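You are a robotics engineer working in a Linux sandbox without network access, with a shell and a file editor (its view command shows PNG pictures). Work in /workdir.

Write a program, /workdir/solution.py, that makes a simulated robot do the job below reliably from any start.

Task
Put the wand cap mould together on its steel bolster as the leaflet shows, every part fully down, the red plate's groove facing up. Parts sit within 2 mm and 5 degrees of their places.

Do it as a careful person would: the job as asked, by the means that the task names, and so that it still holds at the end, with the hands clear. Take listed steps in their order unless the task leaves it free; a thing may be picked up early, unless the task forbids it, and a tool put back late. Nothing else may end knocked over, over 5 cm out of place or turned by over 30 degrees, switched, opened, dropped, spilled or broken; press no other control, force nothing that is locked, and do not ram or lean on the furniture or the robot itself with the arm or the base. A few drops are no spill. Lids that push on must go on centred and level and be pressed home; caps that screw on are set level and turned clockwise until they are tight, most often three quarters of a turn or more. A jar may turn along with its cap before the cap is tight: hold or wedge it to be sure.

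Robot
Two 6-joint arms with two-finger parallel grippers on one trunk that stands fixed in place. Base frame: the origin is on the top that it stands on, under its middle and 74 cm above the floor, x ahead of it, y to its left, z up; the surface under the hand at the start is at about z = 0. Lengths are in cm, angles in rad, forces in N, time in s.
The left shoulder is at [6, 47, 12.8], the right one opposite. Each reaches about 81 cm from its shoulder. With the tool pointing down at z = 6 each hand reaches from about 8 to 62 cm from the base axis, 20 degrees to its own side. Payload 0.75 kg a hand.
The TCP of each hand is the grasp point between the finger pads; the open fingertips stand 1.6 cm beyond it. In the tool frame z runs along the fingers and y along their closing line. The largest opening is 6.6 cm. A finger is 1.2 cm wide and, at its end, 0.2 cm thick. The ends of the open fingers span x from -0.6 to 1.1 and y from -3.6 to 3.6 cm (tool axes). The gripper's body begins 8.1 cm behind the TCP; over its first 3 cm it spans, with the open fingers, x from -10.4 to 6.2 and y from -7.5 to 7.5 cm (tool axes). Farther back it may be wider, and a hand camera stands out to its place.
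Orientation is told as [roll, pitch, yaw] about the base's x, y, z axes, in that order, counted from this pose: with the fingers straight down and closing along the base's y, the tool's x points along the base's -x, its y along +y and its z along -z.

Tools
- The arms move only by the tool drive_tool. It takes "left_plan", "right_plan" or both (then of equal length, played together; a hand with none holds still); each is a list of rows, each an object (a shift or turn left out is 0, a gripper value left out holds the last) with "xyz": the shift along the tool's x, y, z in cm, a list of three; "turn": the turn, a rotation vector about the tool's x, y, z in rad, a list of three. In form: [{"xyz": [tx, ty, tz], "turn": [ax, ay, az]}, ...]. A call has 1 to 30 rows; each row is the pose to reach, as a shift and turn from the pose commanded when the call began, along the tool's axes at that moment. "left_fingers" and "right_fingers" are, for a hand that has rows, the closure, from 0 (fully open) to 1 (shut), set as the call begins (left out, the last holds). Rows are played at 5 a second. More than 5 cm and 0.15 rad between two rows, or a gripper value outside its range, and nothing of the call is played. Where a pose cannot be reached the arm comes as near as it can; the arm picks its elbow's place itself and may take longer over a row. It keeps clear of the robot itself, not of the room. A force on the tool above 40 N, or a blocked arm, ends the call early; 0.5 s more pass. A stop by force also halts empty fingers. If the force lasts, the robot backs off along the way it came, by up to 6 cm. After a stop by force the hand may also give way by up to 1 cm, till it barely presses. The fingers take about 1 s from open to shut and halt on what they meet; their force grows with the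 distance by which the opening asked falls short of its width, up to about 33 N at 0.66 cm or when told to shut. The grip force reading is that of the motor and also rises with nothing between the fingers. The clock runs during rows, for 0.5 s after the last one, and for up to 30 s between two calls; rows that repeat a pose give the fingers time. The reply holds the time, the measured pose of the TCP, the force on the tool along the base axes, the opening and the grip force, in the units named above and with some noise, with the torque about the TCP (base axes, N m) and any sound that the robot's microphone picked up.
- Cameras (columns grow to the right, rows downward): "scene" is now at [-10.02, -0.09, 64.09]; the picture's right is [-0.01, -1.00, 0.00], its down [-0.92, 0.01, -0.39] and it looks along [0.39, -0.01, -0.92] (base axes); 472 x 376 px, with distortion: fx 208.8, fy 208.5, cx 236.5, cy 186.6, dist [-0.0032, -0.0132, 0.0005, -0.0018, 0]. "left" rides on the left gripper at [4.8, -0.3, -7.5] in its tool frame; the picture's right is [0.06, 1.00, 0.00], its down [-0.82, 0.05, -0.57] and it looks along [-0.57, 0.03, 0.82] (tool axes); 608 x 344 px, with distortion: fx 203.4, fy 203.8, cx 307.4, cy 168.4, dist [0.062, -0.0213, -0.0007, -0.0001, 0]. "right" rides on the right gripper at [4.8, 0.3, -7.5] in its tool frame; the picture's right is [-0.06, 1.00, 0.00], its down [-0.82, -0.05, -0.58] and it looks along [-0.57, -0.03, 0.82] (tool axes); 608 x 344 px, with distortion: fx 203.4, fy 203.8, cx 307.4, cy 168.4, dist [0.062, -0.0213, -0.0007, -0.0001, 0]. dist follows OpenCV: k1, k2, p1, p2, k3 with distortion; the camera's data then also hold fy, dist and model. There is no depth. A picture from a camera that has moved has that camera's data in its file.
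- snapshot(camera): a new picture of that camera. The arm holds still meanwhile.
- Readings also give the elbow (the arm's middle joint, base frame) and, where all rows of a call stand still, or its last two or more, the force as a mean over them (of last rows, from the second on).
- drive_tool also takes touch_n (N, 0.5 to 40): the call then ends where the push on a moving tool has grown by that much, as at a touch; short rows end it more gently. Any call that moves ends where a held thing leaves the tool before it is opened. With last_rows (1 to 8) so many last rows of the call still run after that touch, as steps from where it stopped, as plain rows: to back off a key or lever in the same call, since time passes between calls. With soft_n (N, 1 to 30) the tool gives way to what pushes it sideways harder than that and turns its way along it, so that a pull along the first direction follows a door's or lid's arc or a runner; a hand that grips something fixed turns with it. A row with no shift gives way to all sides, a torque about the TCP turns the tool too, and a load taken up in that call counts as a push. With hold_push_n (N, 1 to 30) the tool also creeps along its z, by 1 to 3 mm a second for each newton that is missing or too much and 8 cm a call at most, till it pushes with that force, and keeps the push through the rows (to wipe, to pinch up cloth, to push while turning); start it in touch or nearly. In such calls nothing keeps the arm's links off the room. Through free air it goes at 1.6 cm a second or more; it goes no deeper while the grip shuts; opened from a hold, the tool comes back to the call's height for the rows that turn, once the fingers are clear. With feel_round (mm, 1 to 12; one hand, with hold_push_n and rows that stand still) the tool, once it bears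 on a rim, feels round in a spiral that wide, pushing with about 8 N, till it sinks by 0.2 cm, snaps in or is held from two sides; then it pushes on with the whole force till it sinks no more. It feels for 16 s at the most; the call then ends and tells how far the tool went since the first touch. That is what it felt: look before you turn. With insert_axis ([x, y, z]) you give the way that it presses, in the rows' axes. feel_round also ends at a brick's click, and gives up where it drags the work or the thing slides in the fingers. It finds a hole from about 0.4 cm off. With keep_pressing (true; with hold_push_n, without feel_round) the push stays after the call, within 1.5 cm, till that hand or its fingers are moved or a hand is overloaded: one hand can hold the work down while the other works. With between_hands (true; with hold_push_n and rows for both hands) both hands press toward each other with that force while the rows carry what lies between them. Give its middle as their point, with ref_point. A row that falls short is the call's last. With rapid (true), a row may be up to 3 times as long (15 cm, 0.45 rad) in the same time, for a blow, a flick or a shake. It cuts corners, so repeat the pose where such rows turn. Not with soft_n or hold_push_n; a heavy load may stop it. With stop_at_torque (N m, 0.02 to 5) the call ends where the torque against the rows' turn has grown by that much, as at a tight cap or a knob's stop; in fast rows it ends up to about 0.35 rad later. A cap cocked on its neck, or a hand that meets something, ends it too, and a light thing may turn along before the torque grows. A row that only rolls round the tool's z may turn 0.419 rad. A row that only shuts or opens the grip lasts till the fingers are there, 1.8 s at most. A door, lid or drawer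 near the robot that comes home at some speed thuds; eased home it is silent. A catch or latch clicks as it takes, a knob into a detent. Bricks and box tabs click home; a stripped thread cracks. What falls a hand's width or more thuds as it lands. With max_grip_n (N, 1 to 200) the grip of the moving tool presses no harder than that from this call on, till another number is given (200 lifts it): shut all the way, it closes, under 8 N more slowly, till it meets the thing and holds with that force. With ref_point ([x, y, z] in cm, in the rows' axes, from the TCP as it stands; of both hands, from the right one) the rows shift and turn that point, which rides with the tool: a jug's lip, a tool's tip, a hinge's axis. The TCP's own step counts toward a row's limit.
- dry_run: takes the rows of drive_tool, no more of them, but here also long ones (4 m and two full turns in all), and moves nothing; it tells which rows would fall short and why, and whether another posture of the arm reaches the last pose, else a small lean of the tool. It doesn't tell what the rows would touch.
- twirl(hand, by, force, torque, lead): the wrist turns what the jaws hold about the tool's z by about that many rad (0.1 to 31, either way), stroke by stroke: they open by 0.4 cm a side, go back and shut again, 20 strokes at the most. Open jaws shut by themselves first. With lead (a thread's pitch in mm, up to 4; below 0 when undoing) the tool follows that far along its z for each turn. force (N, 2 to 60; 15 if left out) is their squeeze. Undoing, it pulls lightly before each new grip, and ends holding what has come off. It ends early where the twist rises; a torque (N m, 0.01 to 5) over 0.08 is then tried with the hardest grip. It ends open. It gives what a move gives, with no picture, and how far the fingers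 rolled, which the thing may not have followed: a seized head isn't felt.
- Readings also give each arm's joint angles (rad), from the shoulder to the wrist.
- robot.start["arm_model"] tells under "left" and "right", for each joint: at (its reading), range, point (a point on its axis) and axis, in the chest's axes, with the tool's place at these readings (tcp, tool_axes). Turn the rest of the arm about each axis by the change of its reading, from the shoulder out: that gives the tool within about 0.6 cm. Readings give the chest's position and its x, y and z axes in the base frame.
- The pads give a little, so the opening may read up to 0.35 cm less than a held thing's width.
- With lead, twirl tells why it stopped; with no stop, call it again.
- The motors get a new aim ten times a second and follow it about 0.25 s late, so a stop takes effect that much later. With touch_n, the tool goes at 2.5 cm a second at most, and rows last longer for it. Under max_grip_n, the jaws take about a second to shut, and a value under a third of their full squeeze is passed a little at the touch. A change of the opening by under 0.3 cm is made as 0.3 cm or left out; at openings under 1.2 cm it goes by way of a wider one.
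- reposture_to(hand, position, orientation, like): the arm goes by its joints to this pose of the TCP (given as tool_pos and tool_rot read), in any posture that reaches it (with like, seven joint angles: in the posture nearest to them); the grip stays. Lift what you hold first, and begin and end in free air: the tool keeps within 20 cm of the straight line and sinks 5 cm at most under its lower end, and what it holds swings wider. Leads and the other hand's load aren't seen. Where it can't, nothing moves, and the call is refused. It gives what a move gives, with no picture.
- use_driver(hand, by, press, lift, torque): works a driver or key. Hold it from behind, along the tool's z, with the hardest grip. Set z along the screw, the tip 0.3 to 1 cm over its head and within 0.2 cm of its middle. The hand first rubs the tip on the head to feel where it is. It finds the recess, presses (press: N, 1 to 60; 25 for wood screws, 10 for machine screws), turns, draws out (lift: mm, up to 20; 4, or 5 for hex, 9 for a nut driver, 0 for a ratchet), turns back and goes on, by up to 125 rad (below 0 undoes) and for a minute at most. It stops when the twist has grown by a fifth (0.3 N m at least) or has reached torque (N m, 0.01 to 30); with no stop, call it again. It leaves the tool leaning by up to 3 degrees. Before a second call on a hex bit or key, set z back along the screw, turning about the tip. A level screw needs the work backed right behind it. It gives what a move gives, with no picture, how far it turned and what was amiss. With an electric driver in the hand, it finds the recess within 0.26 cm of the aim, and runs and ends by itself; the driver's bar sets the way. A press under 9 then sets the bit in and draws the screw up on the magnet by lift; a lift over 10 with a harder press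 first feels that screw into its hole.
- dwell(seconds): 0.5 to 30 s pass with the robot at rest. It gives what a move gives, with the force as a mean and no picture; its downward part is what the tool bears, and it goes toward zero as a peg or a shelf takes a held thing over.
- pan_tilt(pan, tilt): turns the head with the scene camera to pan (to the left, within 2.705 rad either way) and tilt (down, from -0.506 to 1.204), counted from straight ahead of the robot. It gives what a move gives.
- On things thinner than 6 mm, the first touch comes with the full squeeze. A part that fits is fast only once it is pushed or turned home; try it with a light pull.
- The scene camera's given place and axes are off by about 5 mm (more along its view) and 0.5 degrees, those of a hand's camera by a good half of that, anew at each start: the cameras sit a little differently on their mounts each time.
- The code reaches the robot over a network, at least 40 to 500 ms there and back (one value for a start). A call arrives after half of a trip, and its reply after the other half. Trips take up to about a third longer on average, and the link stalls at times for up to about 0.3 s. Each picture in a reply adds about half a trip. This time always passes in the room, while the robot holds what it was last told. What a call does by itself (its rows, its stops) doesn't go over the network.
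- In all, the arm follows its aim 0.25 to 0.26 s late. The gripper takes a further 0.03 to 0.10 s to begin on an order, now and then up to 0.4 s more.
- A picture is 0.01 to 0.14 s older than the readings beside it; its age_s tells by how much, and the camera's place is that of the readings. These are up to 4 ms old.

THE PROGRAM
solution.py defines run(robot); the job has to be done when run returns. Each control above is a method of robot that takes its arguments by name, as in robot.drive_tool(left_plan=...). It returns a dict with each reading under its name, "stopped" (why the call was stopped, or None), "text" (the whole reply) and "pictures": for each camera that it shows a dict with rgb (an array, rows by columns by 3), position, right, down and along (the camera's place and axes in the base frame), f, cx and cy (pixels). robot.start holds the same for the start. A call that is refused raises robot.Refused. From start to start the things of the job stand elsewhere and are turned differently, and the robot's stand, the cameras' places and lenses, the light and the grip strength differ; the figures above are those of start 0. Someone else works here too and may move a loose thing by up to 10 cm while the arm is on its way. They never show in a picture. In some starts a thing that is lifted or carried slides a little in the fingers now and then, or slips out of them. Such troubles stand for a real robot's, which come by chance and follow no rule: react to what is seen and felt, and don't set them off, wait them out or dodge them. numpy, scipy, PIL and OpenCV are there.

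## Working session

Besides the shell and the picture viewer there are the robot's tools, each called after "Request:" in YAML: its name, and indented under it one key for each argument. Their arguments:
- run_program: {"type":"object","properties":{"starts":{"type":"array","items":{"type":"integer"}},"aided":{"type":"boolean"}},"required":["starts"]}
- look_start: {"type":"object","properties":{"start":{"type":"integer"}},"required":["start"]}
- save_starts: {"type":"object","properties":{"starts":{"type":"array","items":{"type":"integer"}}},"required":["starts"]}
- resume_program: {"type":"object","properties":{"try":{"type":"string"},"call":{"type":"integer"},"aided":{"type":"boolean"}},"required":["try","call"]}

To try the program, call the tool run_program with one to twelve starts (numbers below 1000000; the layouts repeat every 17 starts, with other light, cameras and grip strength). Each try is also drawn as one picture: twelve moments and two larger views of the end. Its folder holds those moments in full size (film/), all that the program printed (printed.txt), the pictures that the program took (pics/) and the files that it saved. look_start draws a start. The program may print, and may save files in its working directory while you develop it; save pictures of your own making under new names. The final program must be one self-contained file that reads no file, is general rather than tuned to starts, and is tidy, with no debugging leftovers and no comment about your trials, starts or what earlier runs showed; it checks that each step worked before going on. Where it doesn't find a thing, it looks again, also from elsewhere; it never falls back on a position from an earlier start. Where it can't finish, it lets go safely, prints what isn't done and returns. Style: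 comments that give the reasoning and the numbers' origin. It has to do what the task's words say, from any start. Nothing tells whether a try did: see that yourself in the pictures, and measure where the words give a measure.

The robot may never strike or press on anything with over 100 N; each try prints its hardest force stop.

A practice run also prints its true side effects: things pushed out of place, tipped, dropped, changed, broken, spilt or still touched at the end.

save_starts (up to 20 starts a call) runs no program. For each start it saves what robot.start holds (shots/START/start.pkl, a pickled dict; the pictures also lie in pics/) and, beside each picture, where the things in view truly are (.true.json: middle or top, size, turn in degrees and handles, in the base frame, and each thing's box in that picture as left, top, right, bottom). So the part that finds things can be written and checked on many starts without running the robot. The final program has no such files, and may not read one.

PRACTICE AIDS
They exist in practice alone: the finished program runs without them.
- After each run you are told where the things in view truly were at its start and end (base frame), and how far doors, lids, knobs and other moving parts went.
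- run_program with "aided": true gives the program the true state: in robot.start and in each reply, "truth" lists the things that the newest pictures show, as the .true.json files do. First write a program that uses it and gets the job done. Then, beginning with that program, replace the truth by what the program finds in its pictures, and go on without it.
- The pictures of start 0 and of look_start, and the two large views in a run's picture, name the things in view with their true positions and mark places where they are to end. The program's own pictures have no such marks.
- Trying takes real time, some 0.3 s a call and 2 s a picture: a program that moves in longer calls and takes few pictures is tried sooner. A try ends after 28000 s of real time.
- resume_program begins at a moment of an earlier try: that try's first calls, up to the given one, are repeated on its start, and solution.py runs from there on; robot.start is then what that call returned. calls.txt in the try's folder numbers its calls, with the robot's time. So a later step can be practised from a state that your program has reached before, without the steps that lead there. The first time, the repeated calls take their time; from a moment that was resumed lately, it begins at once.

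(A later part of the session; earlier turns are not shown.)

```bash
cd /workdir && ls -la . src dev runs && wc -l src/*.py dev/*.py && cat src/p0_head.py src/p1_shapes.py
```

```text
.:
total 100
drwxr-xr-x  9 agent agent  4096 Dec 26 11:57 .
drwxr-xr-x 22 root  root   4096 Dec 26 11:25 ..
drwxr-xr-x  2 agent agent  4096 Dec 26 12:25 dev
drwxr-xr-x  2 agent agent  4096 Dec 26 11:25 pics
drwxr-xr-x 16 agent agent  4096 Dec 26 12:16 runs
drwxr-xr-x 19 agent agent  4096 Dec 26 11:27 shots
-rw-r--r--  1 agent agent 64316 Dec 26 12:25 solution.py
drwxr-xr-x  2 agent agent  4096 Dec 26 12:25 src
drwxr-xr-x  3 agent agent  4096 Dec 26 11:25 start0
drwxr-xr-x  2 agent agent  4096 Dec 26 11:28 view

dev:
total 100
drwxr-xr-x 2 agent agent 4096 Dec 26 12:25 .
drwxr-xr-x 9 agent agent 4096 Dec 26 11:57 ..
-rw-r--r-- 1 agent agent 2631 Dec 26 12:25 aid.py
-rw-r--r-- 1 agent agent  540 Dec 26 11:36 an1.py
-rw-r--r-- 1 agent agent 2109 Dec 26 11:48 an10.py
-rw-r--r-- 1 agent agent 1080 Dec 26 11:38 an2.py
-rw-r--r-- 1 agent agent 1844 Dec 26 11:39 an3.py
-rw-r--r-- 1 agent agent 1120 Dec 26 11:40 an4.py
-rw-r--r-- 1 agent agent  794 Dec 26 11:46 an5.py
-rw-r--r-- 1 agent agent  785 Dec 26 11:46 an6.py
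-rw-r--r-- 1 agent agent 2766 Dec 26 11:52 an7.py
-rw-r--r-- 1 agent agent 1702 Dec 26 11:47 an8.py
-rw-r--r-- 1 agent agent 1772 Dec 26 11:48 an9.py
-rw-r--r-- 1 agent agent 3112 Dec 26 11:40 base.py
-rw-r--r-- 1 agent agent  433 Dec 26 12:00 build.py
-rw-r--r-- 1 agent agent 1738 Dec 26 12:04 lib.py
-rw-r--r-- 1 agent agent  589 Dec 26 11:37 mont.py
-rw-r--r-- 1 agent agent  953 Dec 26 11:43 rec.py
-rw-r--r-- 1 agent agent 4793 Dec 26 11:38 vis0.py
-rw-r--r-- 1 agent agent 4542 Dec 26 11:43 x3.py
-rw-r--r-- 1 agent agent 5870 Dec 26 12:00 x4.py
-rw-r--r-- 1 agent agent 1235 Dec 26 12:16 x5.py

runs:
total 64
drwxr-xr-x 16 agent agent 4096 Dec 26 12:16 .
drwxr-xr-x  9 agent agent 4096 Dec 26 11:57 ..
drwxr-xr-x  3 agent agent 4096 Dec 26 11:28 002_start1
drwxr-xr-x  4 agent agent 4096 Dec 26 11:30 003_start0
drwxr-xr-x  4 agent agent 4096 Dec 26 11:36 004_start0
drwxr-xr-x  4 agent agent 4096 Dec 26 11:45 005_start1
drwxr-xr-x  4 agent agent 4096 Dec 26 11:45 005_start14
drwxr-xr-x  4 agent agent 4096 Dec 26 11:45 005_start7
drwxr-xr-x  4 agent agent 4096 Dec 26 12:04 006_start0
drwxr-xr-x  4 agent agent 4096 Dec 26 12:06 007_start0
drwxr-xr-x  4 agent agent 4096 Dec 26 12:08 008_start0
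drwxr-xr-x  4 agent agent 4096 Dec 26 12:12 009_start0
drwxr-xr-x  4 agent agent 4096 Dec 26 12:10 009_start3
drwxr-xr-x  4 agent agent 4096 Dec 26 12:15 010_start0
drwxr-xr-x  4 agent agent 4096 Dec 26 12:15 010_start3
drwxr-xr-x  4 agent agent 4096 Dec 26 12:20 011_start0

src:
total 88
drwxr-xr-x 2 agent agent  4096 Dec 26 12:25 .
drwxr-xr-x 9 agent agent  4096 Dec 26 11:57 ..
-rw-r--r-- 1 agent agent  2099 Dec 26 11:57 p0_head.py
-rw-r--r-- 1 agent agent  9067 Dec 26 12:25 p1_shapes.py
-rw-r--r-- 1 agent agent  9476 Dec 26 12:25 p2_vision.py
-rw-r--r-- 1 agent agent 12601 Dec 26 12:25 p3_arm.py
-rw-r--r-- 1 agent agent  2685 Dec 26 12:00 p4_world.py
-rw-r--r-- 1 agent agent 10931 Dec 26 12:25 p5_plan.py
-rw-r--r-- 1 agent agent  4243 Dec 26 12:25 p6_find.py
-rw-r--r-- 1 agent agent  9628 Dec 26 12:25 p7_job.py
    81 src/p0_head.py
   192 src/p1_shapes.py
   176 src/p2_vision.py
   232 src/p3_arm.py
    51 src/p4_world.py
   200 src/p5_plan.py
    76 src/p6_find.py
   198 src/p7_job.py
    34 dev/aid.py
    11 dev/an1.py
    28 dev/an10.py
    18 dev/an2.py
    31 dev/an3.py
    18 dev/an4.py
    15 dev/an5.py
    16 dev/an6.py
    32 dev/an7.py
    26 dev/an8.py
    24 dev/an9.py
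    60 dev/base.py
    10 dev/build.py
    30 dev/lib.py
     9 dev/mont.py
    30 dev/rec.py
    81 dev/vis0.py
    74 dev/x3.py
    70 dev/x4.py
    16 dev/x5.py
  1839 total
"""Assembles the wand cap mould on its bolster, in the order of the leaflet.

The arms' own readings are off by up to 1 cm and 6 degrees, while the parts fit within half a
millimetre.  So the program measures with the cameras: it fits the known shapes of the things to
the edges in its pictures, learns each arm's errors from these fits, and before every insertion
finds both the held part and its seat in one picture.  Lengths are in cm, angles in rad.
"""
import itertools
import math

import cv2
import numpy as np
from scipy.spatial import ConvexHull
from scipy.spatial.transform import Rotation

DEG = math.pi / 180


class Trouble(Exception):
    """A step did not work out; the caller looks again and decides how to go on."""


# ----------------------------------------------------------------------------------------------
# Rigid motions, as 4 x 4 matrices
# ----------------------------------------------------------------------------------------------

def frame(rotation, position=(0, 0, 0)):
    T = np.eye(4)
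    T[:3, :3], T[:3, 3] = rotation, position
    return T


def shift(x=0.0, y=0.0, z=0.0):
    return frame(np.eye(3), (x, y, z))


def turn(axis, angle):
    i, j = {'x': (1, 2), 'y': (2, 0), 'z': (0, 1)}[axis]
    T = np.eye(4)
    T[i, i] = T[j, j] = math.cos(angle)
    T[j, i], T[i, j] = math.sin(angle), -math.sin(angle)
    return T


def lying_at(x, y, z, yaw):
    return shift(x, y, z) @ turn('z', yaw)


def inverse(T):
    return frame(T[:3, :3].T, -T[:3, :3].T @ T[:3, 3])


def moved(T, points):
    return np.asarray(points) @ T[:3, :3].T + T[:3, 3]


def motion(step):
    """The motion of a 6-vector: a shift, then a rotation vector."""
    return frame(cv2.Rodrigues(np.array(step[3:], float))[0], step[:3])


def step_of(T):
    return np.r_[T[:3, 3], Rotation.from_matrix(T[:3, :3]).as_rotvec()]


def yaw_of(T):
    return math.atan2(T[1, 0], T[0, 0])


def tilt_of(T):
    return math.acos(np.clip(T[2, 2], -1, 1))


def length(v):
    return float(np.linalg.norm(v))


def unit(v):
    return v / (np.linalg.norm(v, axis=-1, keepdims=True) + 1e-12)


# ----------------------------------------------------------------------------------------------
# Shapes.  Each has its origin in the middle of its underside and z up, as it sits in the mould.
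# The sizes were measured in close-up pictures of the hand cameras.
# ----------------------------------------------------------------------------------------------

class Solid:
    """A convex body, for telling what hides an edge and how near the hand comes to a thing."""

    def __init__(self, corners):
        self.corners = np.array(corners, float)
        self.hull = ConvexHull(self.corners)
        self.planes = np.unique(self.hull.equations.round(5), axis=0)
        self.middle = self.corners.mean(0)
        self.radius = np.linalg.norm(self.corners - self.middle, axis=1).max()

    def heights(self, points):
        return points @ self.planes[:, :3].T + self.planes[:, 3]

    def distance(self, points):
        return self.heights(points).max(-1)

    def hides(self, eye, points, margin):
        """Which of the rays from the eye to the points pass through the body, grown by margin."""
        a, b = self.heights(eye) - margin, self.heights(points) - margin
        t = a / (a - b + 1e-12)
        enter = np.where(a > 0, np.where(b > 0, 2, t), 0).max(1)
        leave = np.where((a <= 0) & (b > 0), t, 1).min(1)
        return enter < leave

    def skin(self, pitch):
        """Points on the surface, about pitch apart."""
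        points = [self.corners]
        for a, b, c in self.corners[self.hull.simplices]:
            n = int(max(length(a - b), length(b - c), length(c - a)) / pitch * 1.5) + 1
            points.append([(a * i + b * j + c * (n - i - j)) / n
                           for i in range(n + 1) for j in range(n + 1 - i)])
        points = np.vstack(points)
        cells = np.unique(np.round(points / pitch), axis=0, return_index=True)[1]
        return np.vstack([self.corners, points[cells]])


def block(xs, ys, zs):
    return Solid(list(itertools.product(xs, ys, zs)))


def drum(profile):
    angles = np.arange(16) * math.pi / 8
    return Solid([(r * math.cos(a), r * math.sin(a), z) for r, z in profile for a in angles])


def line(a, b, pitch=0.3):
    """Edge points as rows of position and direction."""
    a, b = np.array(a, float), np.array(b, float)
    n = max(2, round(length(b - a) / pitch))
    return np.c_[a + np.outer((np.arange(n) + 0.5) / n, b - a), np.tile(unit(b - a), (n, 1))]


def circle(x, y, z, r, n=24):
    c, s = np.cos(np.arange(n) * 2 * math.pi / n), np.sin(np.arange(n) * 2 * math.pi / n)
    return np.c_[x + r * c, y + r * s, np.full(n, z), -s, c, np.zeros(n)]


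class Slab:
    """A plate or block with holes (x, y, radius of the visible rim, its depth under the top)."""
    round, sunk = False, 0.0

    def __init__(self, name, size, holes, mass=0.0, hold=0.0):
        self.name, self.size, self.holes, self.mass, self.hold = name, size, holes, mass, hold
        x, y, self.height = size[0] / 2, size[1] / 2, size[2]
        self.width = size[1]
        self.solids = [block((-x, x), (-y, y), (0, self.height))]
        self.skin = self.solids[0].skin(0.9)
        corners = [(-x, -y, self.height), (x, -y, self.height), (x, y, self.height), (-x, y, self.height)]
        self.outline = np.vstack([line(corners[i - 1], corners[i]) for i in range(4)]
                                 + [circle(u, v, self.height - d, r) for u, v, r, d in holes])

    def edges(self, eye):
        return self.outline


class Turned:
    """A turned part: its outer profile as pieces of (radius, height), and the rims that show."""
    round, sunk = True, 0.0

    def __init__(self, name, pieces, rims, mass, hold):
        self.name, self.pieces, self.rims, self.mass, self.hold = name, pieces, rims, mass, hold
        self.width = 2 * max(r for r, z in pieces[-1])
        self.height = pieces[-1][-1][1]
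        self.radius = max(r for piece in pieces for r, z in piece)
        self.solids = [drum(piece) for piece in pieces]
        self.skin = np.vstack([solid.skin(0.6) for solid in self.solids])
        self.circles = np.vstack([circle(0, 0, z, r, 16 + 4 * round(3 * r)) for r, z in rims])
        self.walls = [(r0, z0, z1) for piece in pieces for (r0, z0), (r1, z1) in zip(piece, piece[1:]) if r0 == r1]

    def edges(self, eye):
        """The rims, and the lines along which the walls turn away from the eye."""
        found, away = [self.circles], math.hypot(eye[0], eye[1])
        for r, z0, z1 in self.walls:
            if away > 1.3 * r:
                for side in (-1, 1):
                    a = math.atan2(eye[1], eye[0]) + side * math.acos(r / away)
                    x, y = r * math.cos(a), r * math.sin(a)
                    found.append(line((x, y, z0), (x, y, z1), 0.25))
        return np.vstack(found)


POSTS, CORES = (-6.8, 6.8), (-3.9, -1.3, 1.3, 3.9)      # the holes along the mould's middle line
POCKETS = [(x, y) for y in (3.0, -3.6) for x in (-10.8, -5.6, -0.4, 4.8)]
POCKET_FLOOR = 0.6


def row(xs, radius, depth=0.0):
    return [(x, 0, radius, depth) for x in xs]


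BOLSTER = Slab('bolster', (19, 8.4, 2.4), row(POSTS, 0.85, 0.1) + row(CORES, 1.05, 0.1))
GOLD = Slab('gold plate', (16.6, 5.4, 1.0), row(POSTS, 0.66) + row(CORES, 0.84), 0.2, 0.95)
SILVER = Slab('silver plate', (16.6, 5.4, 2.2), row(POSTS, 0.89) + row(CORES, 0.87), 0.4, 1.4)
RED = Slab('red plate', (16.6, 5.4, 1.0), row(POSTS, 0.66), 0.2, 0.95)
BLUE = Slab('blue plate', (16.6, 5.4, 1.4), row(POSTS, 0.66) + row([0], 0.57), 0.3, 1.05)
RACK = Slab('rack', (29, 13, 1.4), [(x, y, 1.06 if y < 0 else 0.95, 0) for x, y in POCKETS] + [(10.1, -3.6, 0.62, 0)])
BOARD = Slab('board', (33, 18, 1.6), [])
PIN = Turned('core pin', [[(1, 0), (1, 1.2)], [(0.8, 1.2), (0.8, 4.3), (0.62, 4.5)]],
             [(1, 0.05), (1, 1.2), (0.8, 4.3), (0.62, 4.5)], 0.08, 3.3)
PILLAR = Turned('guide pillar', [[(0.8, 0), (0.8, 1.4)], [(0.6, 1.4), (0.6, 6.3), (0.4, 7)]],
                [(0.8, 0.05), (0.8, 1.4), (0.4, 7)], 0.07, 5.3)
BUSH = Turned('guide bush', [[(0.85, 0), (0.85, 2.2)]], [(0.85, 0.05), (0.85, 2.15), (0.63, 2.15)], 0.02, 1.8)
SPRUE = Turned('sprue bush', [[(0.5, 0), (0.5, 1.2)], [(1.2, 1.2), (1.2, 2.8)]], [(1.2, 1.2), (1.2, 2.8)], 0.06, 2.25)
RING = Turned('locating ring', [[(2.3, 0), (2.3, 1.1)]], [(2.3, 0.05), (2.3, 1.1), (1.25, 1.1)], 0.1, 0.95)
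BUSH.sunk = 2.2


class Thing:
    """One thing in the room, with its pose in the base frame."""

    def __init__(self, shape, pose):
        self.shape, self.pose = shape, pose

    def bodies(self):
        return [(solid, self.pose) for solid in self.shape.solids]


# The gripper in the tool frame, from the robot's description and from pictures of the fingers.
# A finger's y counts outward from its pad.
OPEN = 6.6
TIP = 1.6
FINGER_TIP = [(0.98, 0.02, 1.6), (-0.11, 0.02, 1.68), (0.96, 0.23, 1.44), (-0.11, 0.23, 1.68),
              (1.95, 0.55, -3.6), (1.95, 2.39, -3.53), (-1.84, 0.5, -3.17), (-1.84, 2.39, -3.2)]
FINGER_ROOT = [(x, y, z) for y in (0.65, 2.8) for x, z in
               ((1.95, -3.6), (2.6, -4.3), (2.9, -5.2), (2.2, -8.1), (-2.7, -8.1), (-2.6, -5.33), (-1.84, -3.2))]
FINGERS = {side: [Solid(np.array(piece) * (1, side, 1)) for piece in (FINGER_TIP, FINGER_ROOT)] for side in (-1, 1)}
PALM = [block((-2.9, 2.4), (-7.5, 7.5), (-11, -8.1)),           # the fingers' rail
        block((2.4, 6.3), (-2.3, 2.3), (-11, -7.2)),            # the hand camera
        block((-10.4, -2.9), (-2.4, 2.4), (-14, -8.3)),         # the housing opposite to it
        block((-3.5, 3.5), (-3.5, 3.5), (-24, -11))]            # the hand, up to the wrist
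FINGER_SKIN = np.vstack([FINGERS[1][0].skin(0.35), FINGERS[1][1].skin(0.8)])
PALM_SKIN = np.vstack([solid.skin(1.1) for solid in PALM])


class FingerEdges:
    """The edges of the open fingers that stand out against the table in the hand's own camera."""
    solids = []
    LINES = [((0.99, 0.29, 1.29), (1.75, 1.96, -2.54)), ((0.43, 0.02, 1.68), (-0.01, 0.02, 1.68)),
             ((-0.2, 0.04, 1.44), (-1.84, 0.5, -3.17)), ((-1.84, 0.5, -3.17), (-2.51, 0.68, -5.11))]

    def edges(self, eye):
        ends = np.array(self.LINES) + (0, OPEN / 2, 0)
        return np.vstack([line(*(pair * (1, side, 1)), 0.15) for pair in ends for side in (-1, 1)])


def finger_bodies(tool, opening):
    return [(solid, tool @ shift(y=side * opening / 2)) for side in FINGERS for solid in FINGERS[side]]


def finger_skin(opening):
    one = FINGER_SKIN + (0, opening / 2, 0)
    return np.vstack([one, one * (1, -1, 1)])


def clearance(points, bodies):
    """The least distance from the points to the bodies, counted up to 5 cm."""
    least = 5.0
    low, high = points.min(0), points.max(0)
    for solid, pose in bodies:
        middle = moved(pose, solid.middle)
        if length(middle - np.clip(middle, low, high)) - solid.radius < least:
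            near = points[((points - middle) ** 2).sum(1) < (solid.radius + max(least, 0)) ** 2]
            if len(near):
                least = min(least, solid.distance(moved(inverse(pose), near)).min())
    return least
```

```bash
cd /workdir && cat src/p2_vision.py src/p3_arm.py
```

```text
# ----------------------------------------------------------------------------------------------
# Fitting shapes to the edges in a picture
# ----------------------------------------------------------------------------------------------

def camera_pose(picture):
    axes = np.c_[picture['right'], picture['down'], picture['along']]
    return frame(Rotation.from_matrix(axes).as_matrix(), picture['position'])


class View:
    """A picture with its camera, and the fingers that stand in it."""

    def __init__(self, picture, pose, fingers=()):
        self.picture, self.rgb, self.pose, self.fingers = picture, picture['rgb'], pose, list(fingers)
        self.size = np.array(self.rgb.shape[1::-1])
        self.focus = np.array([picture['f'], picture.get('fy', picture['f'])])
        self.centre = np.array([picture['cx'], picture['cy']])
        self.lens = np.array(picture.get('dist', np.zeros(5)), float)
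        # In logarithms an edge is as strong in the shade as in the light; the 25 keeps grain down.
        self.log = cv2.GaussianBlur(np.log(self.rgb.astype(np.float32) + 25), (0, 0), 0.7)
        self.field = None

    def pixels(self, points):
        P = moved(inverse(self.pose), points)
        depth = np.maximum(P[..., 2], 1e-3)
        x, y = P[..., 0] / depth, P[..., 1] / depth
        k1, k2, p1, p2, k3 = self.lens
        r = np.minimum(x * x + y * y, 3.3)      # beyond the picture's corners the polynomial folds back
        return np.stack([x * k + 2 * p1 * x * y + p2 * (r + 2 * x * x),
                         y * k + 2 * p2 * x * y + p1 * (r + 2 * y * y)], -1) * self.focus + self.centre

    def ground(self, pixels, height):
        """The points at the given height that the pixels show."""
        flat = ((np.array(pixels, float) - self.centre) / self.focus).reshape(-1, 1, 2)
        flat = cv2.undistortPoints(flat, np.eye(3), self.lens).reshape(-1, 2)
        rays = np.c_[flat, np.ones(len(flat))] @ self.pose[:3, :3].T
        return self.pose[:3, 3] + rays * ((height - self.pose[2, 3]) / np.minimum(rays[:, 2:], -1e-3))

    def inside(self, pixels):
        return ((pixels > 3) & (pixels < self.size - 4)).all(-1)

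    def sample(self, image, pixels):
        grid = pixels.reshape(-1, pixels.shape[-2], 2).astype(np.float32)
        values = cv2.remap(image, grid, None, cv2.INTER_LINEAR, borderMode=cv2.BORDER_REPLICATE)
        return values.reshape(pixels.shape[:-1] + image.shape[2:])

    def visible(self, points, own, others):
        """Which points are in the picture and hidden neither by their own thing nor by another."""
        seen = self.inside(self.pixels(points))
        for bodies, margin in ((own, -0.03), (others, 0.08), (self.fingers, 0.12)):
            for solid, pose in bodies:
                if seen.any():
                    back = inverse(pose)
                    seen[seen] = ~solid.hides(moved(back, self.pose[:3, 3]), moved(back, points[seen]), margin)
        return seen

    def edges(self, shape, pose, others):
        """The shape's edge points that this view can see, in the shape's own frame."""
        edges = shape.edges(moved(inverse(pose), self.pose[:3, 3]))
        own = [(solid, pose) for solid in shape.solids]
        return edges[self.visible(moved(pose, edges[:, :3]), own, others)]

    def trace(self, edges, pose):
        """Where edge points fall in the picture, and the unit normals of the edges there."""
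        at = self.pixels(moved(pose, edges[:, :3]))
        along = unit(self.pixels(moved(pose, edges[:, :3] + 0.01 * edges[:, 3:])) - at)
        return at, along[:, ::-1] * (1, -1)

    def nearest_edges(self, at, normals, reach):
        """Along each normal: how far the likeliest edge is, and how clear it is (0 to 1)."""
        steps = np.arange(-reach - 1, reach + 1.01, 0.5)
        points = at[:, None] + steps[:, None] * normals[:, None]
        along = normals[:, None, ::-1] * (1, -1)
        profile = sum(self.sample(self.log, points + k * along) for k in (-1, 0, 1)) / 3
        slope = np.linalg.norm(profile[:, 2:] - profile[:, :-2], axis=2)
        peak = (slope[:, 1:-1] >= slope[:, :-2]) & (slope[:, 1:-1] > slope[:, 2:])
        merit = peak * np.sqrt(slope[:, 1:-1]) * np.exp(-0.85 * (steps[2:-2] / reach) ** 2)
        best, rows = merit.argmax(1), np.arange(len(at))
        a, b, c = (slope[rows, best + k] for k in range(3))
        distance = steps[best + 2] + 0.25 * (a - c) / np.minimum(a - 2 * b + c, -1e-6)
        return distance, np.clip(b / 0.08, 0, 1) * peak.any(1)

    def directions(self):
        """Per pixel, the direction of the edge there as a doubled angle, weighted by its clarity."""
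        if self.field is None:
            gx, gy = cv2.Sobel(self.log, -1, 1, 0) / 8, cv2.Sobel(self.log, -1, 0, 1) / 8
            field = np.dstack([(gx * gx - gy * gy).sum(2), 2 * (gx * gy).sum(2)])
            self.field = field / (np.linalg.norm(field, axis=2, keepdims=True) + 0.03 ** 2)
        return self.field

    def best_shift(self, at, normals, reach):
        """The shift of the picture, up to reach pixels, at which most edge points find an edge."""
        field = np.pad(cv2.GaussianBlur(self.directions(), (0, 0), 1.3), ((reach, reach), (reach, reach), (0, 0)))
        doubled = np.c_[normals[:, 0] ** 2 - normals[:, 1] ** 2, 2 * normals.prod(1)].astype(np.float32)
        total, n = 0, 2 * reach + 1
        for (x, y), direction in zip(np.round(at).astype(int), doubled):
            total = total + field[y:y + n, x:x + n] @ direction
        y, x = np.unravel_index(total.argmax(), total.shape)
        return total.max() / (len(at) + 20), np.array([x, y]) - reach


class Fit:
    """A pose found in pictures.  support is the share of the visible edge points that lie on an
    edge; information is the inverse covariance that the pictures alone give the pose."""

    def __init__(self, pose, support=0.0, count=0, information=np.zeros((6, 6))):
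        self.pose, self.support, self.count, self.information = pose, support, count, information


# Edge points scatter by 0.3 px, but neighbours share their errors: each is counted as 1 px.
def pull(targets, pose, expected, stiffness, tolerance):
    """Moves the pose till its edge points lie on their targets, tied to the expected pose."""
    for _ in range(3):
        information, force = np.zeros((6, 6)), np.zeros(6)
        for view, points, goals, normals, weights in targets:
            at = view.pixels(moved(pose, points))
            misses = ((goals - at) * normals).sum(1)
            nudged = view.pixels(moved(pose, points + 1e-3 * np.eye(3)[:, None]))
            slopes = ((nudged - at) * normals).sum(2).T / 1e-3
            J = np.c_[slopes, np.cross(points, slopes)]
            w = weights / (1 + (misses / tolerance) ** 2)
            information += J.T @ (J * w[:, None])
            force += J.T @ (w * misses)
        force += stiffness @ step_of(inverse(pose) @ expected)
        pose = pose @ motion(np.linalg.solve(information + stiffness, force))
    return pose, information


def spread(deviations, about=np.eye(4)):
    """The stiffness that ties a pose to its expectation, from the standard deviations of its
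    shifts along, and turns about, the axes of a frame within the shape."""
    back = about[:3, :3].T
    lever = np.block([[back, back @ np.cross(np.eye(3), about[:3, 3]).T], [np.zeros((3, 3)), back]])
    return lever.T @ np.diag(np.array(deviations, float) ** -2) @ lever


def fit(views, shape, expected, stiffness, others=(), reaches=(4, 3, 2, 1.5), start=None):
    """Fits the shape to the edges within reach of where it is expected."""
    pose = expected if start is None else start
    result = Fit(pose)
    for k, reach in enumerate(reaches):
        if k < 3:
            seen = [(view, view.edges(shape, pose, others)) for view in views]
            seen = [(view, edges) for view, edges in seen if len(edges) >= 8]
        if not seen:
            return Fit(expected)
        targets = []
        for view, edges in seen:
            at, normals = view.trace(edges, pose)
            distance, clarity = view.nearest_edges(at, normals, reach)
            targets.append((view, edges[:, :3], at + distance[:, None] * normals, normals, clarity))
        pose, information = pull(targets, pose, expected, stiffness, reach / 3)
        hits = np.concatenate([clarity * (np.abs(((goals - view.pixels(moved(pose, points))) * normals).sum(1)) < 0.8)
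                               for view, points, goals, normals, clarity in targets])
        result = Fit(pose, hits.mean(), len(hits), information)
    return result


def search(view, shape, expected, stiffness, others, reach, variants=(np.eye(4),)):
    """Like fit, for a shape that may be up to reach pixels from where it is expected."""
    best = None
    for variant in variants:
        pose = expected @ variant
        edges = view.edges(shape, pose, others)
        if len(edges) >= 8:
            at, normals = view.trace(edges, pose)
            score, offset = view.best_shift(at, normals, reach)
            if best is None or score > best[0]:
                best = score, pose, (view, edges[:, :3], at + offset, normals, np.ones(len(at)))
    if best is None:
        return Fit(expected)
    start = pull([best[2]], best[1], expected, stiffness, 1e3)[0]
    return fit([view], shape, expected, stiffness, others, (6, 4, 3, 2, 1.5) if reach > 20 else (4, 3, 2, 1.5), start)


# ----------------------------------------------------------------------------------------------
# The arms
# ----------------------------------------------------------------------------------------------

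# Links and joint ranges as in robot.start["arm_model"]: waist, shoulder, elbow, forearm roll,
# wrist pitch, tool roll.  The upper arm is bent by BEND at the elbow.  The ranges leave room
# for the joints' lag and keep away from the stretched elbow and wrist; past a waist angle of
# 1.35, dry_run reports that the arm would meet the robot's body.
UPPER_ARM, FOREARM, HAND, BEND = 30.594, 30.0, 20.0, 0.1974
LOWEST = np.array([-1.3, -1.6, 0.45, -2.4, 0.2, -3.0])
HIGHEST = np.array([1.335, 1.18, 2.95, 2.4, 2.15, 3.0])
DOWN = frame(np.diag([-1.0, 1.0, -1.0]))        # the tool's axes at roll = pitch = yaw = 0

# The joints are springs with friction.  Measured from commands against readings: stiffness in
# N m / rad, half the dead band in rad, and how far the arm's own weight pulls each joint, in rad
# for each kg m that it bears.
STIFFNESS = np.array([100, 115, 200, 33, 67, 60])
DEAD_BAND = np.array([0.003, 0.010, 0.007, 0.003, 0.004, 0.004])
DEAD_BAND_GROWTH = np.array([0, 0.013, 0.002, 0, 0, 0])
DROOP = np.array([0, 0.032, 0, 0.05, 0.05, 0])
# How far each kind of error may be expected to go: the joints' zeros (rad), the give of shoulder,
# elbow and wrist that the motors do not see (rad / kg m), the arm's foot, and the camera's mount.
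ERROR_SIZES = np.array([0.04] * 6 + [0.03, 0.06, 0.2] + [0.3] * 3 + [0.01] * 3 + [0.03] * 3 + [0.004] * 3)


def tool_at(x, y, z, yaw=0.0, lean=0.0):
    """A tool pose; a positive lean puts the wrist toward the hand camera's side."""
    return lying_at(x, y, z, yaw) @ turn('y', -lean) @ DOWN


def leeway(q):
    """How far the joints are from the nearest end of their ranges."""
    return min((q - LOWEST).min(), (HIGHEST - q).min())


def twists_about(T):
    """The six small motions along and about the axes of T, as rows (velocity at the origin, spin)."""
    axes = T[:3, :3].T
    return np.block([[axes, np.zeros((3, 3))], [np.cross(T[:3, 3], axes), axes]])


class Arm:
    """One arm: its kinematics, its calibration, and a driver that makes up for the joints' lag."""

    def __init__(self, robot, side):
        self.robot, self.side = robot, side
        self.mirror = -1 if side == 'left' else 1
        self.shoulder = shift(6, -47 * self.mirror, 12.8)
        self.errors = np.zeros(len(ERROR_SIZES))
        self.load = 0.0
        self.held, self.grip = None, None       # the thing in the fingers and its pose in the tool frame
        self.read(robot.start)
        picture = robot.start['pictures'][side]
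        self.told_mount = inverse(self.chain(self.q)[-1]) @ camera_pose(picture)
        self.mount = self.told_mount
        self.find_mount(picture)
        # For each joint: the estimated offset of its command and its dead band, and their covariance.
        self.slack = np.c_[np.zeros(6), DEAD_BAND]
        self.doubt = np.array([np.diag([0.005, 0.002]) ** 2] * 6)
        self.heading = np.zeros(6)
        self.aim = self.q + 0.6 * self.lag(self.q, self.heading)       # friction holds part of the droop

    def find_mount(self, picture):
        """The camera sits some millimetres off its nominal place; the open fingers show by how much."""
        found = search(View(picture, self.told_mount), FingerEdges(), np.eye(4), spread([0.3] * 3 + [0.003] * 3, self.told_mount),
                       (), 22, [shift(z=z) for z in (-0.5, 0, 0.5)])
        self.mount_found = found.support > 0.85
        if self.mount_found:
            self.mount = inverse(found.pose) @ self.told_mount

    # Kinematics

    def chain(self, q):
        """The frames of the six joints and of the tool, for ideal links."""
        waist = self.shoulder @ turn('z', self.mirror * q[0])
        upper = waist @ turn('y', q[1] + BEND)
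        elbow = upper @ shift(z=UPPER_ARM) @ turn('y', q[2] - BEND)
        forearm = elbow @ shift(z=FOREARM) @ turn('z', self.mirror * q[3])
        wrist = forearm @ turn('y', q[4])
        tool = wrist @ shift(z=HAND) @ turn('z', self.mirror * q[5])
        return waist, upper, elbow, forearm, wrist, tool

    def unchain(self, tool):
        """The joint angles that put the ideal tool there, or as near as the stretched arm gets."""
        x, y, z = tool[:3, 3] - tool[:3, 2] * HAND - self.shoulder[:3, 3]
        cosine = (x * x + y * y + z * z - UPPER_ARM ** 2 - FOREARM ** 2) / (2 * UPPER_ARM * FOREARM)
        waist, knee = math.atan2(y, x), math.acos(min(1.0, max(-1.0, cosine)))
        upper = math.atan2(math.hypot(x, y), z) - math.atan2(FOREARM * math.sin(knee), UPPER_ARM + FOREARM * math.cos(knee))
        M = (turn('z', waist) @ turn('y', upper + knee))[:3, :3].T @ tool[:3, :3]
        return np.array([self.mirror * waist, upper - BEND, knee + BEND, self.mirror * math.atan2(M[1, 2], M[0, 2]),
                         math.acos(min(1.0, max(-1.0, M[2, 2]))), self.mirror * math.atan2(M[2, 1], -M[2, 0])])

    def moments(self, q, load):
        """The kg m that gravity puts on each joint: of the arm's own weight, and of the load."""
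        upper, fore = math.sin(q[1] + BEND), math.sin(q[1] + q[2])
        hand = fore * math.cos(q[4]) + math.cos(q[1] + q[2]) * math.sin(q[4]) * math.cos(q[3])
        roll, pitch = fore * math.sin(q[4]) * -math.sin(q[3]), hand
        own = np.array([0, 0.63 * upper + 0.35 * fore + 0.09 * hand, 0.35 * fore + 0.09 * hand, 0.09 * roll, 0.09 * pitch, 0])
        return own, load * np.array([0, 0.31 * upper + 0.3 * fore + 0.21 * hand, 0.3 * fore + 0.21 * hand, 0.21 * roll, 0.21 * pitch, 0])

    def true_angles(self, q, load):
        angles = q + self.errors[:6]
        angles[[1, 2, 4]] += self.errors[6:9] * sum(self.moments(q, load))[[1, 2, 4]]
        return angles

    def foot(self):
        return self.shoulder @ motion(self.errors[9:15]) @ inverse(self.shoulder)

    def tool(self, q=None):
        """Where the tool truly is at these readings."""
        return self.foot() @ self.chain(self.true_angles(self.q if q is None else q, self.load))[-1]

    def angles_for(self, tool, load=None):
        """The readings at which the tool truly is there."""
        load = self.load if load is None else load
        q = wanted = self.unchain(inverse(self.foot()) @ tool)
        for _ in range(2):
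            q = q + wanted - self.true_angles(q, load)
        return q

    def joint_twists(self, frames):
        spins = np.array([T[:3, k] for T, k in zip(frames, (2, 1, 1, 2, 1, 2))])
        spins[[0, 3, 5]] *= self.mirror
        return np.c_[np.cross([T[:3, 3] for T in frames], spins), spins]

    def camera(self, q, load):
        """Where the camera truly is, and the twist that each of the errors gives it."""
        frames = self.foot() @ self.chain(self.true_angles(q, load))
        tips = frames[-1] @ shift(z=TIP)
        joints = self.joint_twists(frames)
        give = joints[[1, 2, 4]] * sum(self.moments(q, load))[[1, 2, 4], None]
        pose = tips @ motion(self.errors[15:]) @ shift(z=-TIP) @ self.mount
        return pose, np.vstack([joints, give, twists_about(self.shoulder), twists_about(tips)])

    def look(self):
        picture = self.robot.snapshot(camera=self.side)['pictures'][self.side]
        if not self.mount_found and self.opening > OPEN - 0.05:
            self.find_mount(picture)
        self.q = self.unchain(camera_pose(picture) @ inverse(self.told_mount))
        return self.view_of(picture)

    def view_of(self, picture):
        note('look', self.side, self.q, self.load, self.opening, self.errors.copy(), self.mount)
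        return View(picture, self.camera(self.q, self.load)[0], finger_bodies(self.tool(), self.opening))

    # Driving

    def read(self, reply):
        rotation = Rotation.from_euler('xyz', reply[self.side + '_tool_rot']).as_matrix()
        self.q = self.unchain(frame(rotation, reply[self.side + '_tool_pos']) @ DOWN)
        self.opening = reply[self.side + '_gripper_width']

    def lag(self, q, heading):
        """How far the command has to lead each joint at q to move it along its heading."""
        own, load = self.moments(q, self.load)
        band = self.slack[:, 1] + DEAD_BAND_GROWTH * np.abs(own + load)
        return self.slack[:, 0] + heading * band - DROOP * own - 9.8 * load / STIFFNESS

    def plan_of(self, aims):
        back = inverse(self.chain(self.aim)[-1])
        steps = [step_of(back @ self.chain(aim)[-1]).tolist() for aim in aims]
        return {self.side + '_plan': [{'xyz': step[:3], 'turn': step[3:]} for step in steps]}

    def can_follow(self, path):
        """Asks the robot whether the path keeps clear of its own body and its other arm."""
        path = [path[k] for k in np.unique(np.linspace(0, len(path) - 1, 24).round().astype(int))]
        reply = self.robot.dry_run(**self.plan_of([q + self.lag(q, 0) for q in path]))
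        return not any('fall short' in key for key in reply)

    def send(self, aims, **options):
        """Plays the commanded joint angles as rows, in steps of under 5 cm and 0.15 rad."""
        rows, last = [], self.aim
        for aim in aims:
            step = step_of(inverse(self.chain(last)[-1]) @ self.chain(aim)[-1])
            count = int(max(length(step[:3]) / 4.5, length(step[3:]) / 0.13)) + 1
            rows += list(np.linspace(last, aim, count + 1)[1:])
            last = aim
        for k in range(0, len(rows), 30):
            reply = self.robot.drive_tool(**self.plan_of(rows[k:k + 30]), **options)
            self.read(reply)
            self.aim = rows[k:k + 30][-1]
            short = [str(reply[key]) for key in reply if 'out of reach' in key]
            if reply['stopped'] or short:
                # The robot has dropped the rest of the rows and commands about where it stands.
                self.aim, self.heading = self.q.copy(), np.zeros(6)
                self.doubt[:, 0, 0] += 0.005 ** 2
                raise Trouble(f"the {self.side} arm was stopped: {reply['stopped'] or short[0]}")

    def follow(self, path, free=True):
        """Takes the joints along a path of readings.  A joint that need not move keeps its command,
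        so that friction holds it.  In free air, what a joint misses corrects the model of its lag."""
        start, at, aims = self.q, self.q, []
        used = np.zeros(6, bool)
        for goal in path:
            moves = np.abs(goal - at) > 0.0007
            heading = np.where(moves, np.sign(goal - at), self.heading)
            if not aims and (heading != self.heading).any():
                aims.append(np.where(moves, at + self.lag(at, 0.8 * heading), self.aim))    # takes up the slack
            self.heading, at, used = heading, np.where(moves, goal, at), used | moves
            aims.append(np.where(used, at + self.lag(at, heading), self.aim))
        self.send(aims + aims[-1:])
        note('follow', self.side, start, at, self.q, self.aim, self.heading, self.slack.copy(), self.load, free)
        travel = np.abs(self.q - start)
        for j in np.flatnonzero(used & free):
            miss = at[j] - self.q[j] + 0.001 * self.heading[j] * (travel[j] < 0.0004)
            self.doubt[j] += np.diag([0.0007 ** 2 + min(0.01 * travel.max(), 0.003) ** 2, 0.0002 ** 2])
            H = np.array([1, self.heading[j]])
            gain = self.doubt[j] @ H / (H @ self.doubt[j] @ H + min(0.0015 + 0.02 * travel[j], 0.004) ** 2)
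            self.slack[j] += gain * np.clip(miss, -0.015, 0.015)
            self.doubt[j] -= np.outer(gain, H @ self.doubt[j])

    def move(self, tool, pitch=1.0, free=True):
        """Takes the tool straight there, slowing down toward the end."""
        here = self.tool()
        step = step_of(inverse(here) @ tool)
        count = int(max(length(step[:3]) / pitch, length(step[3:]) / 0.05)) + 2
        shares = np.sin(np.linspace(0, math.pi / 2, count + 1)[1:])
        self.follow([self.angles_for(here @ motion(step * share)) for share in shares], free)

    def step_down(self, tool, free=True):
        """One short step.  The shoulder never goes back: crossing its dead band, which is worth
        2 cm at the tool, would upset the other joints."""
        q = self.angles_for(tool)
        if self.heading[1] > 0 and q[1] - self.q[1] > -0.012:
            q[1] = max(q[1], self.q[1])
        self.follow([q], free)

    def set_fingers(self, opening):
        rows = 3 + round(4 * abs(opening - self.opening) / OPEN)
        self.send([self.aim] * rows, **{self.side + '_fingers': float(np.clip(1 - opening / OPEN, 0, 1))})
```

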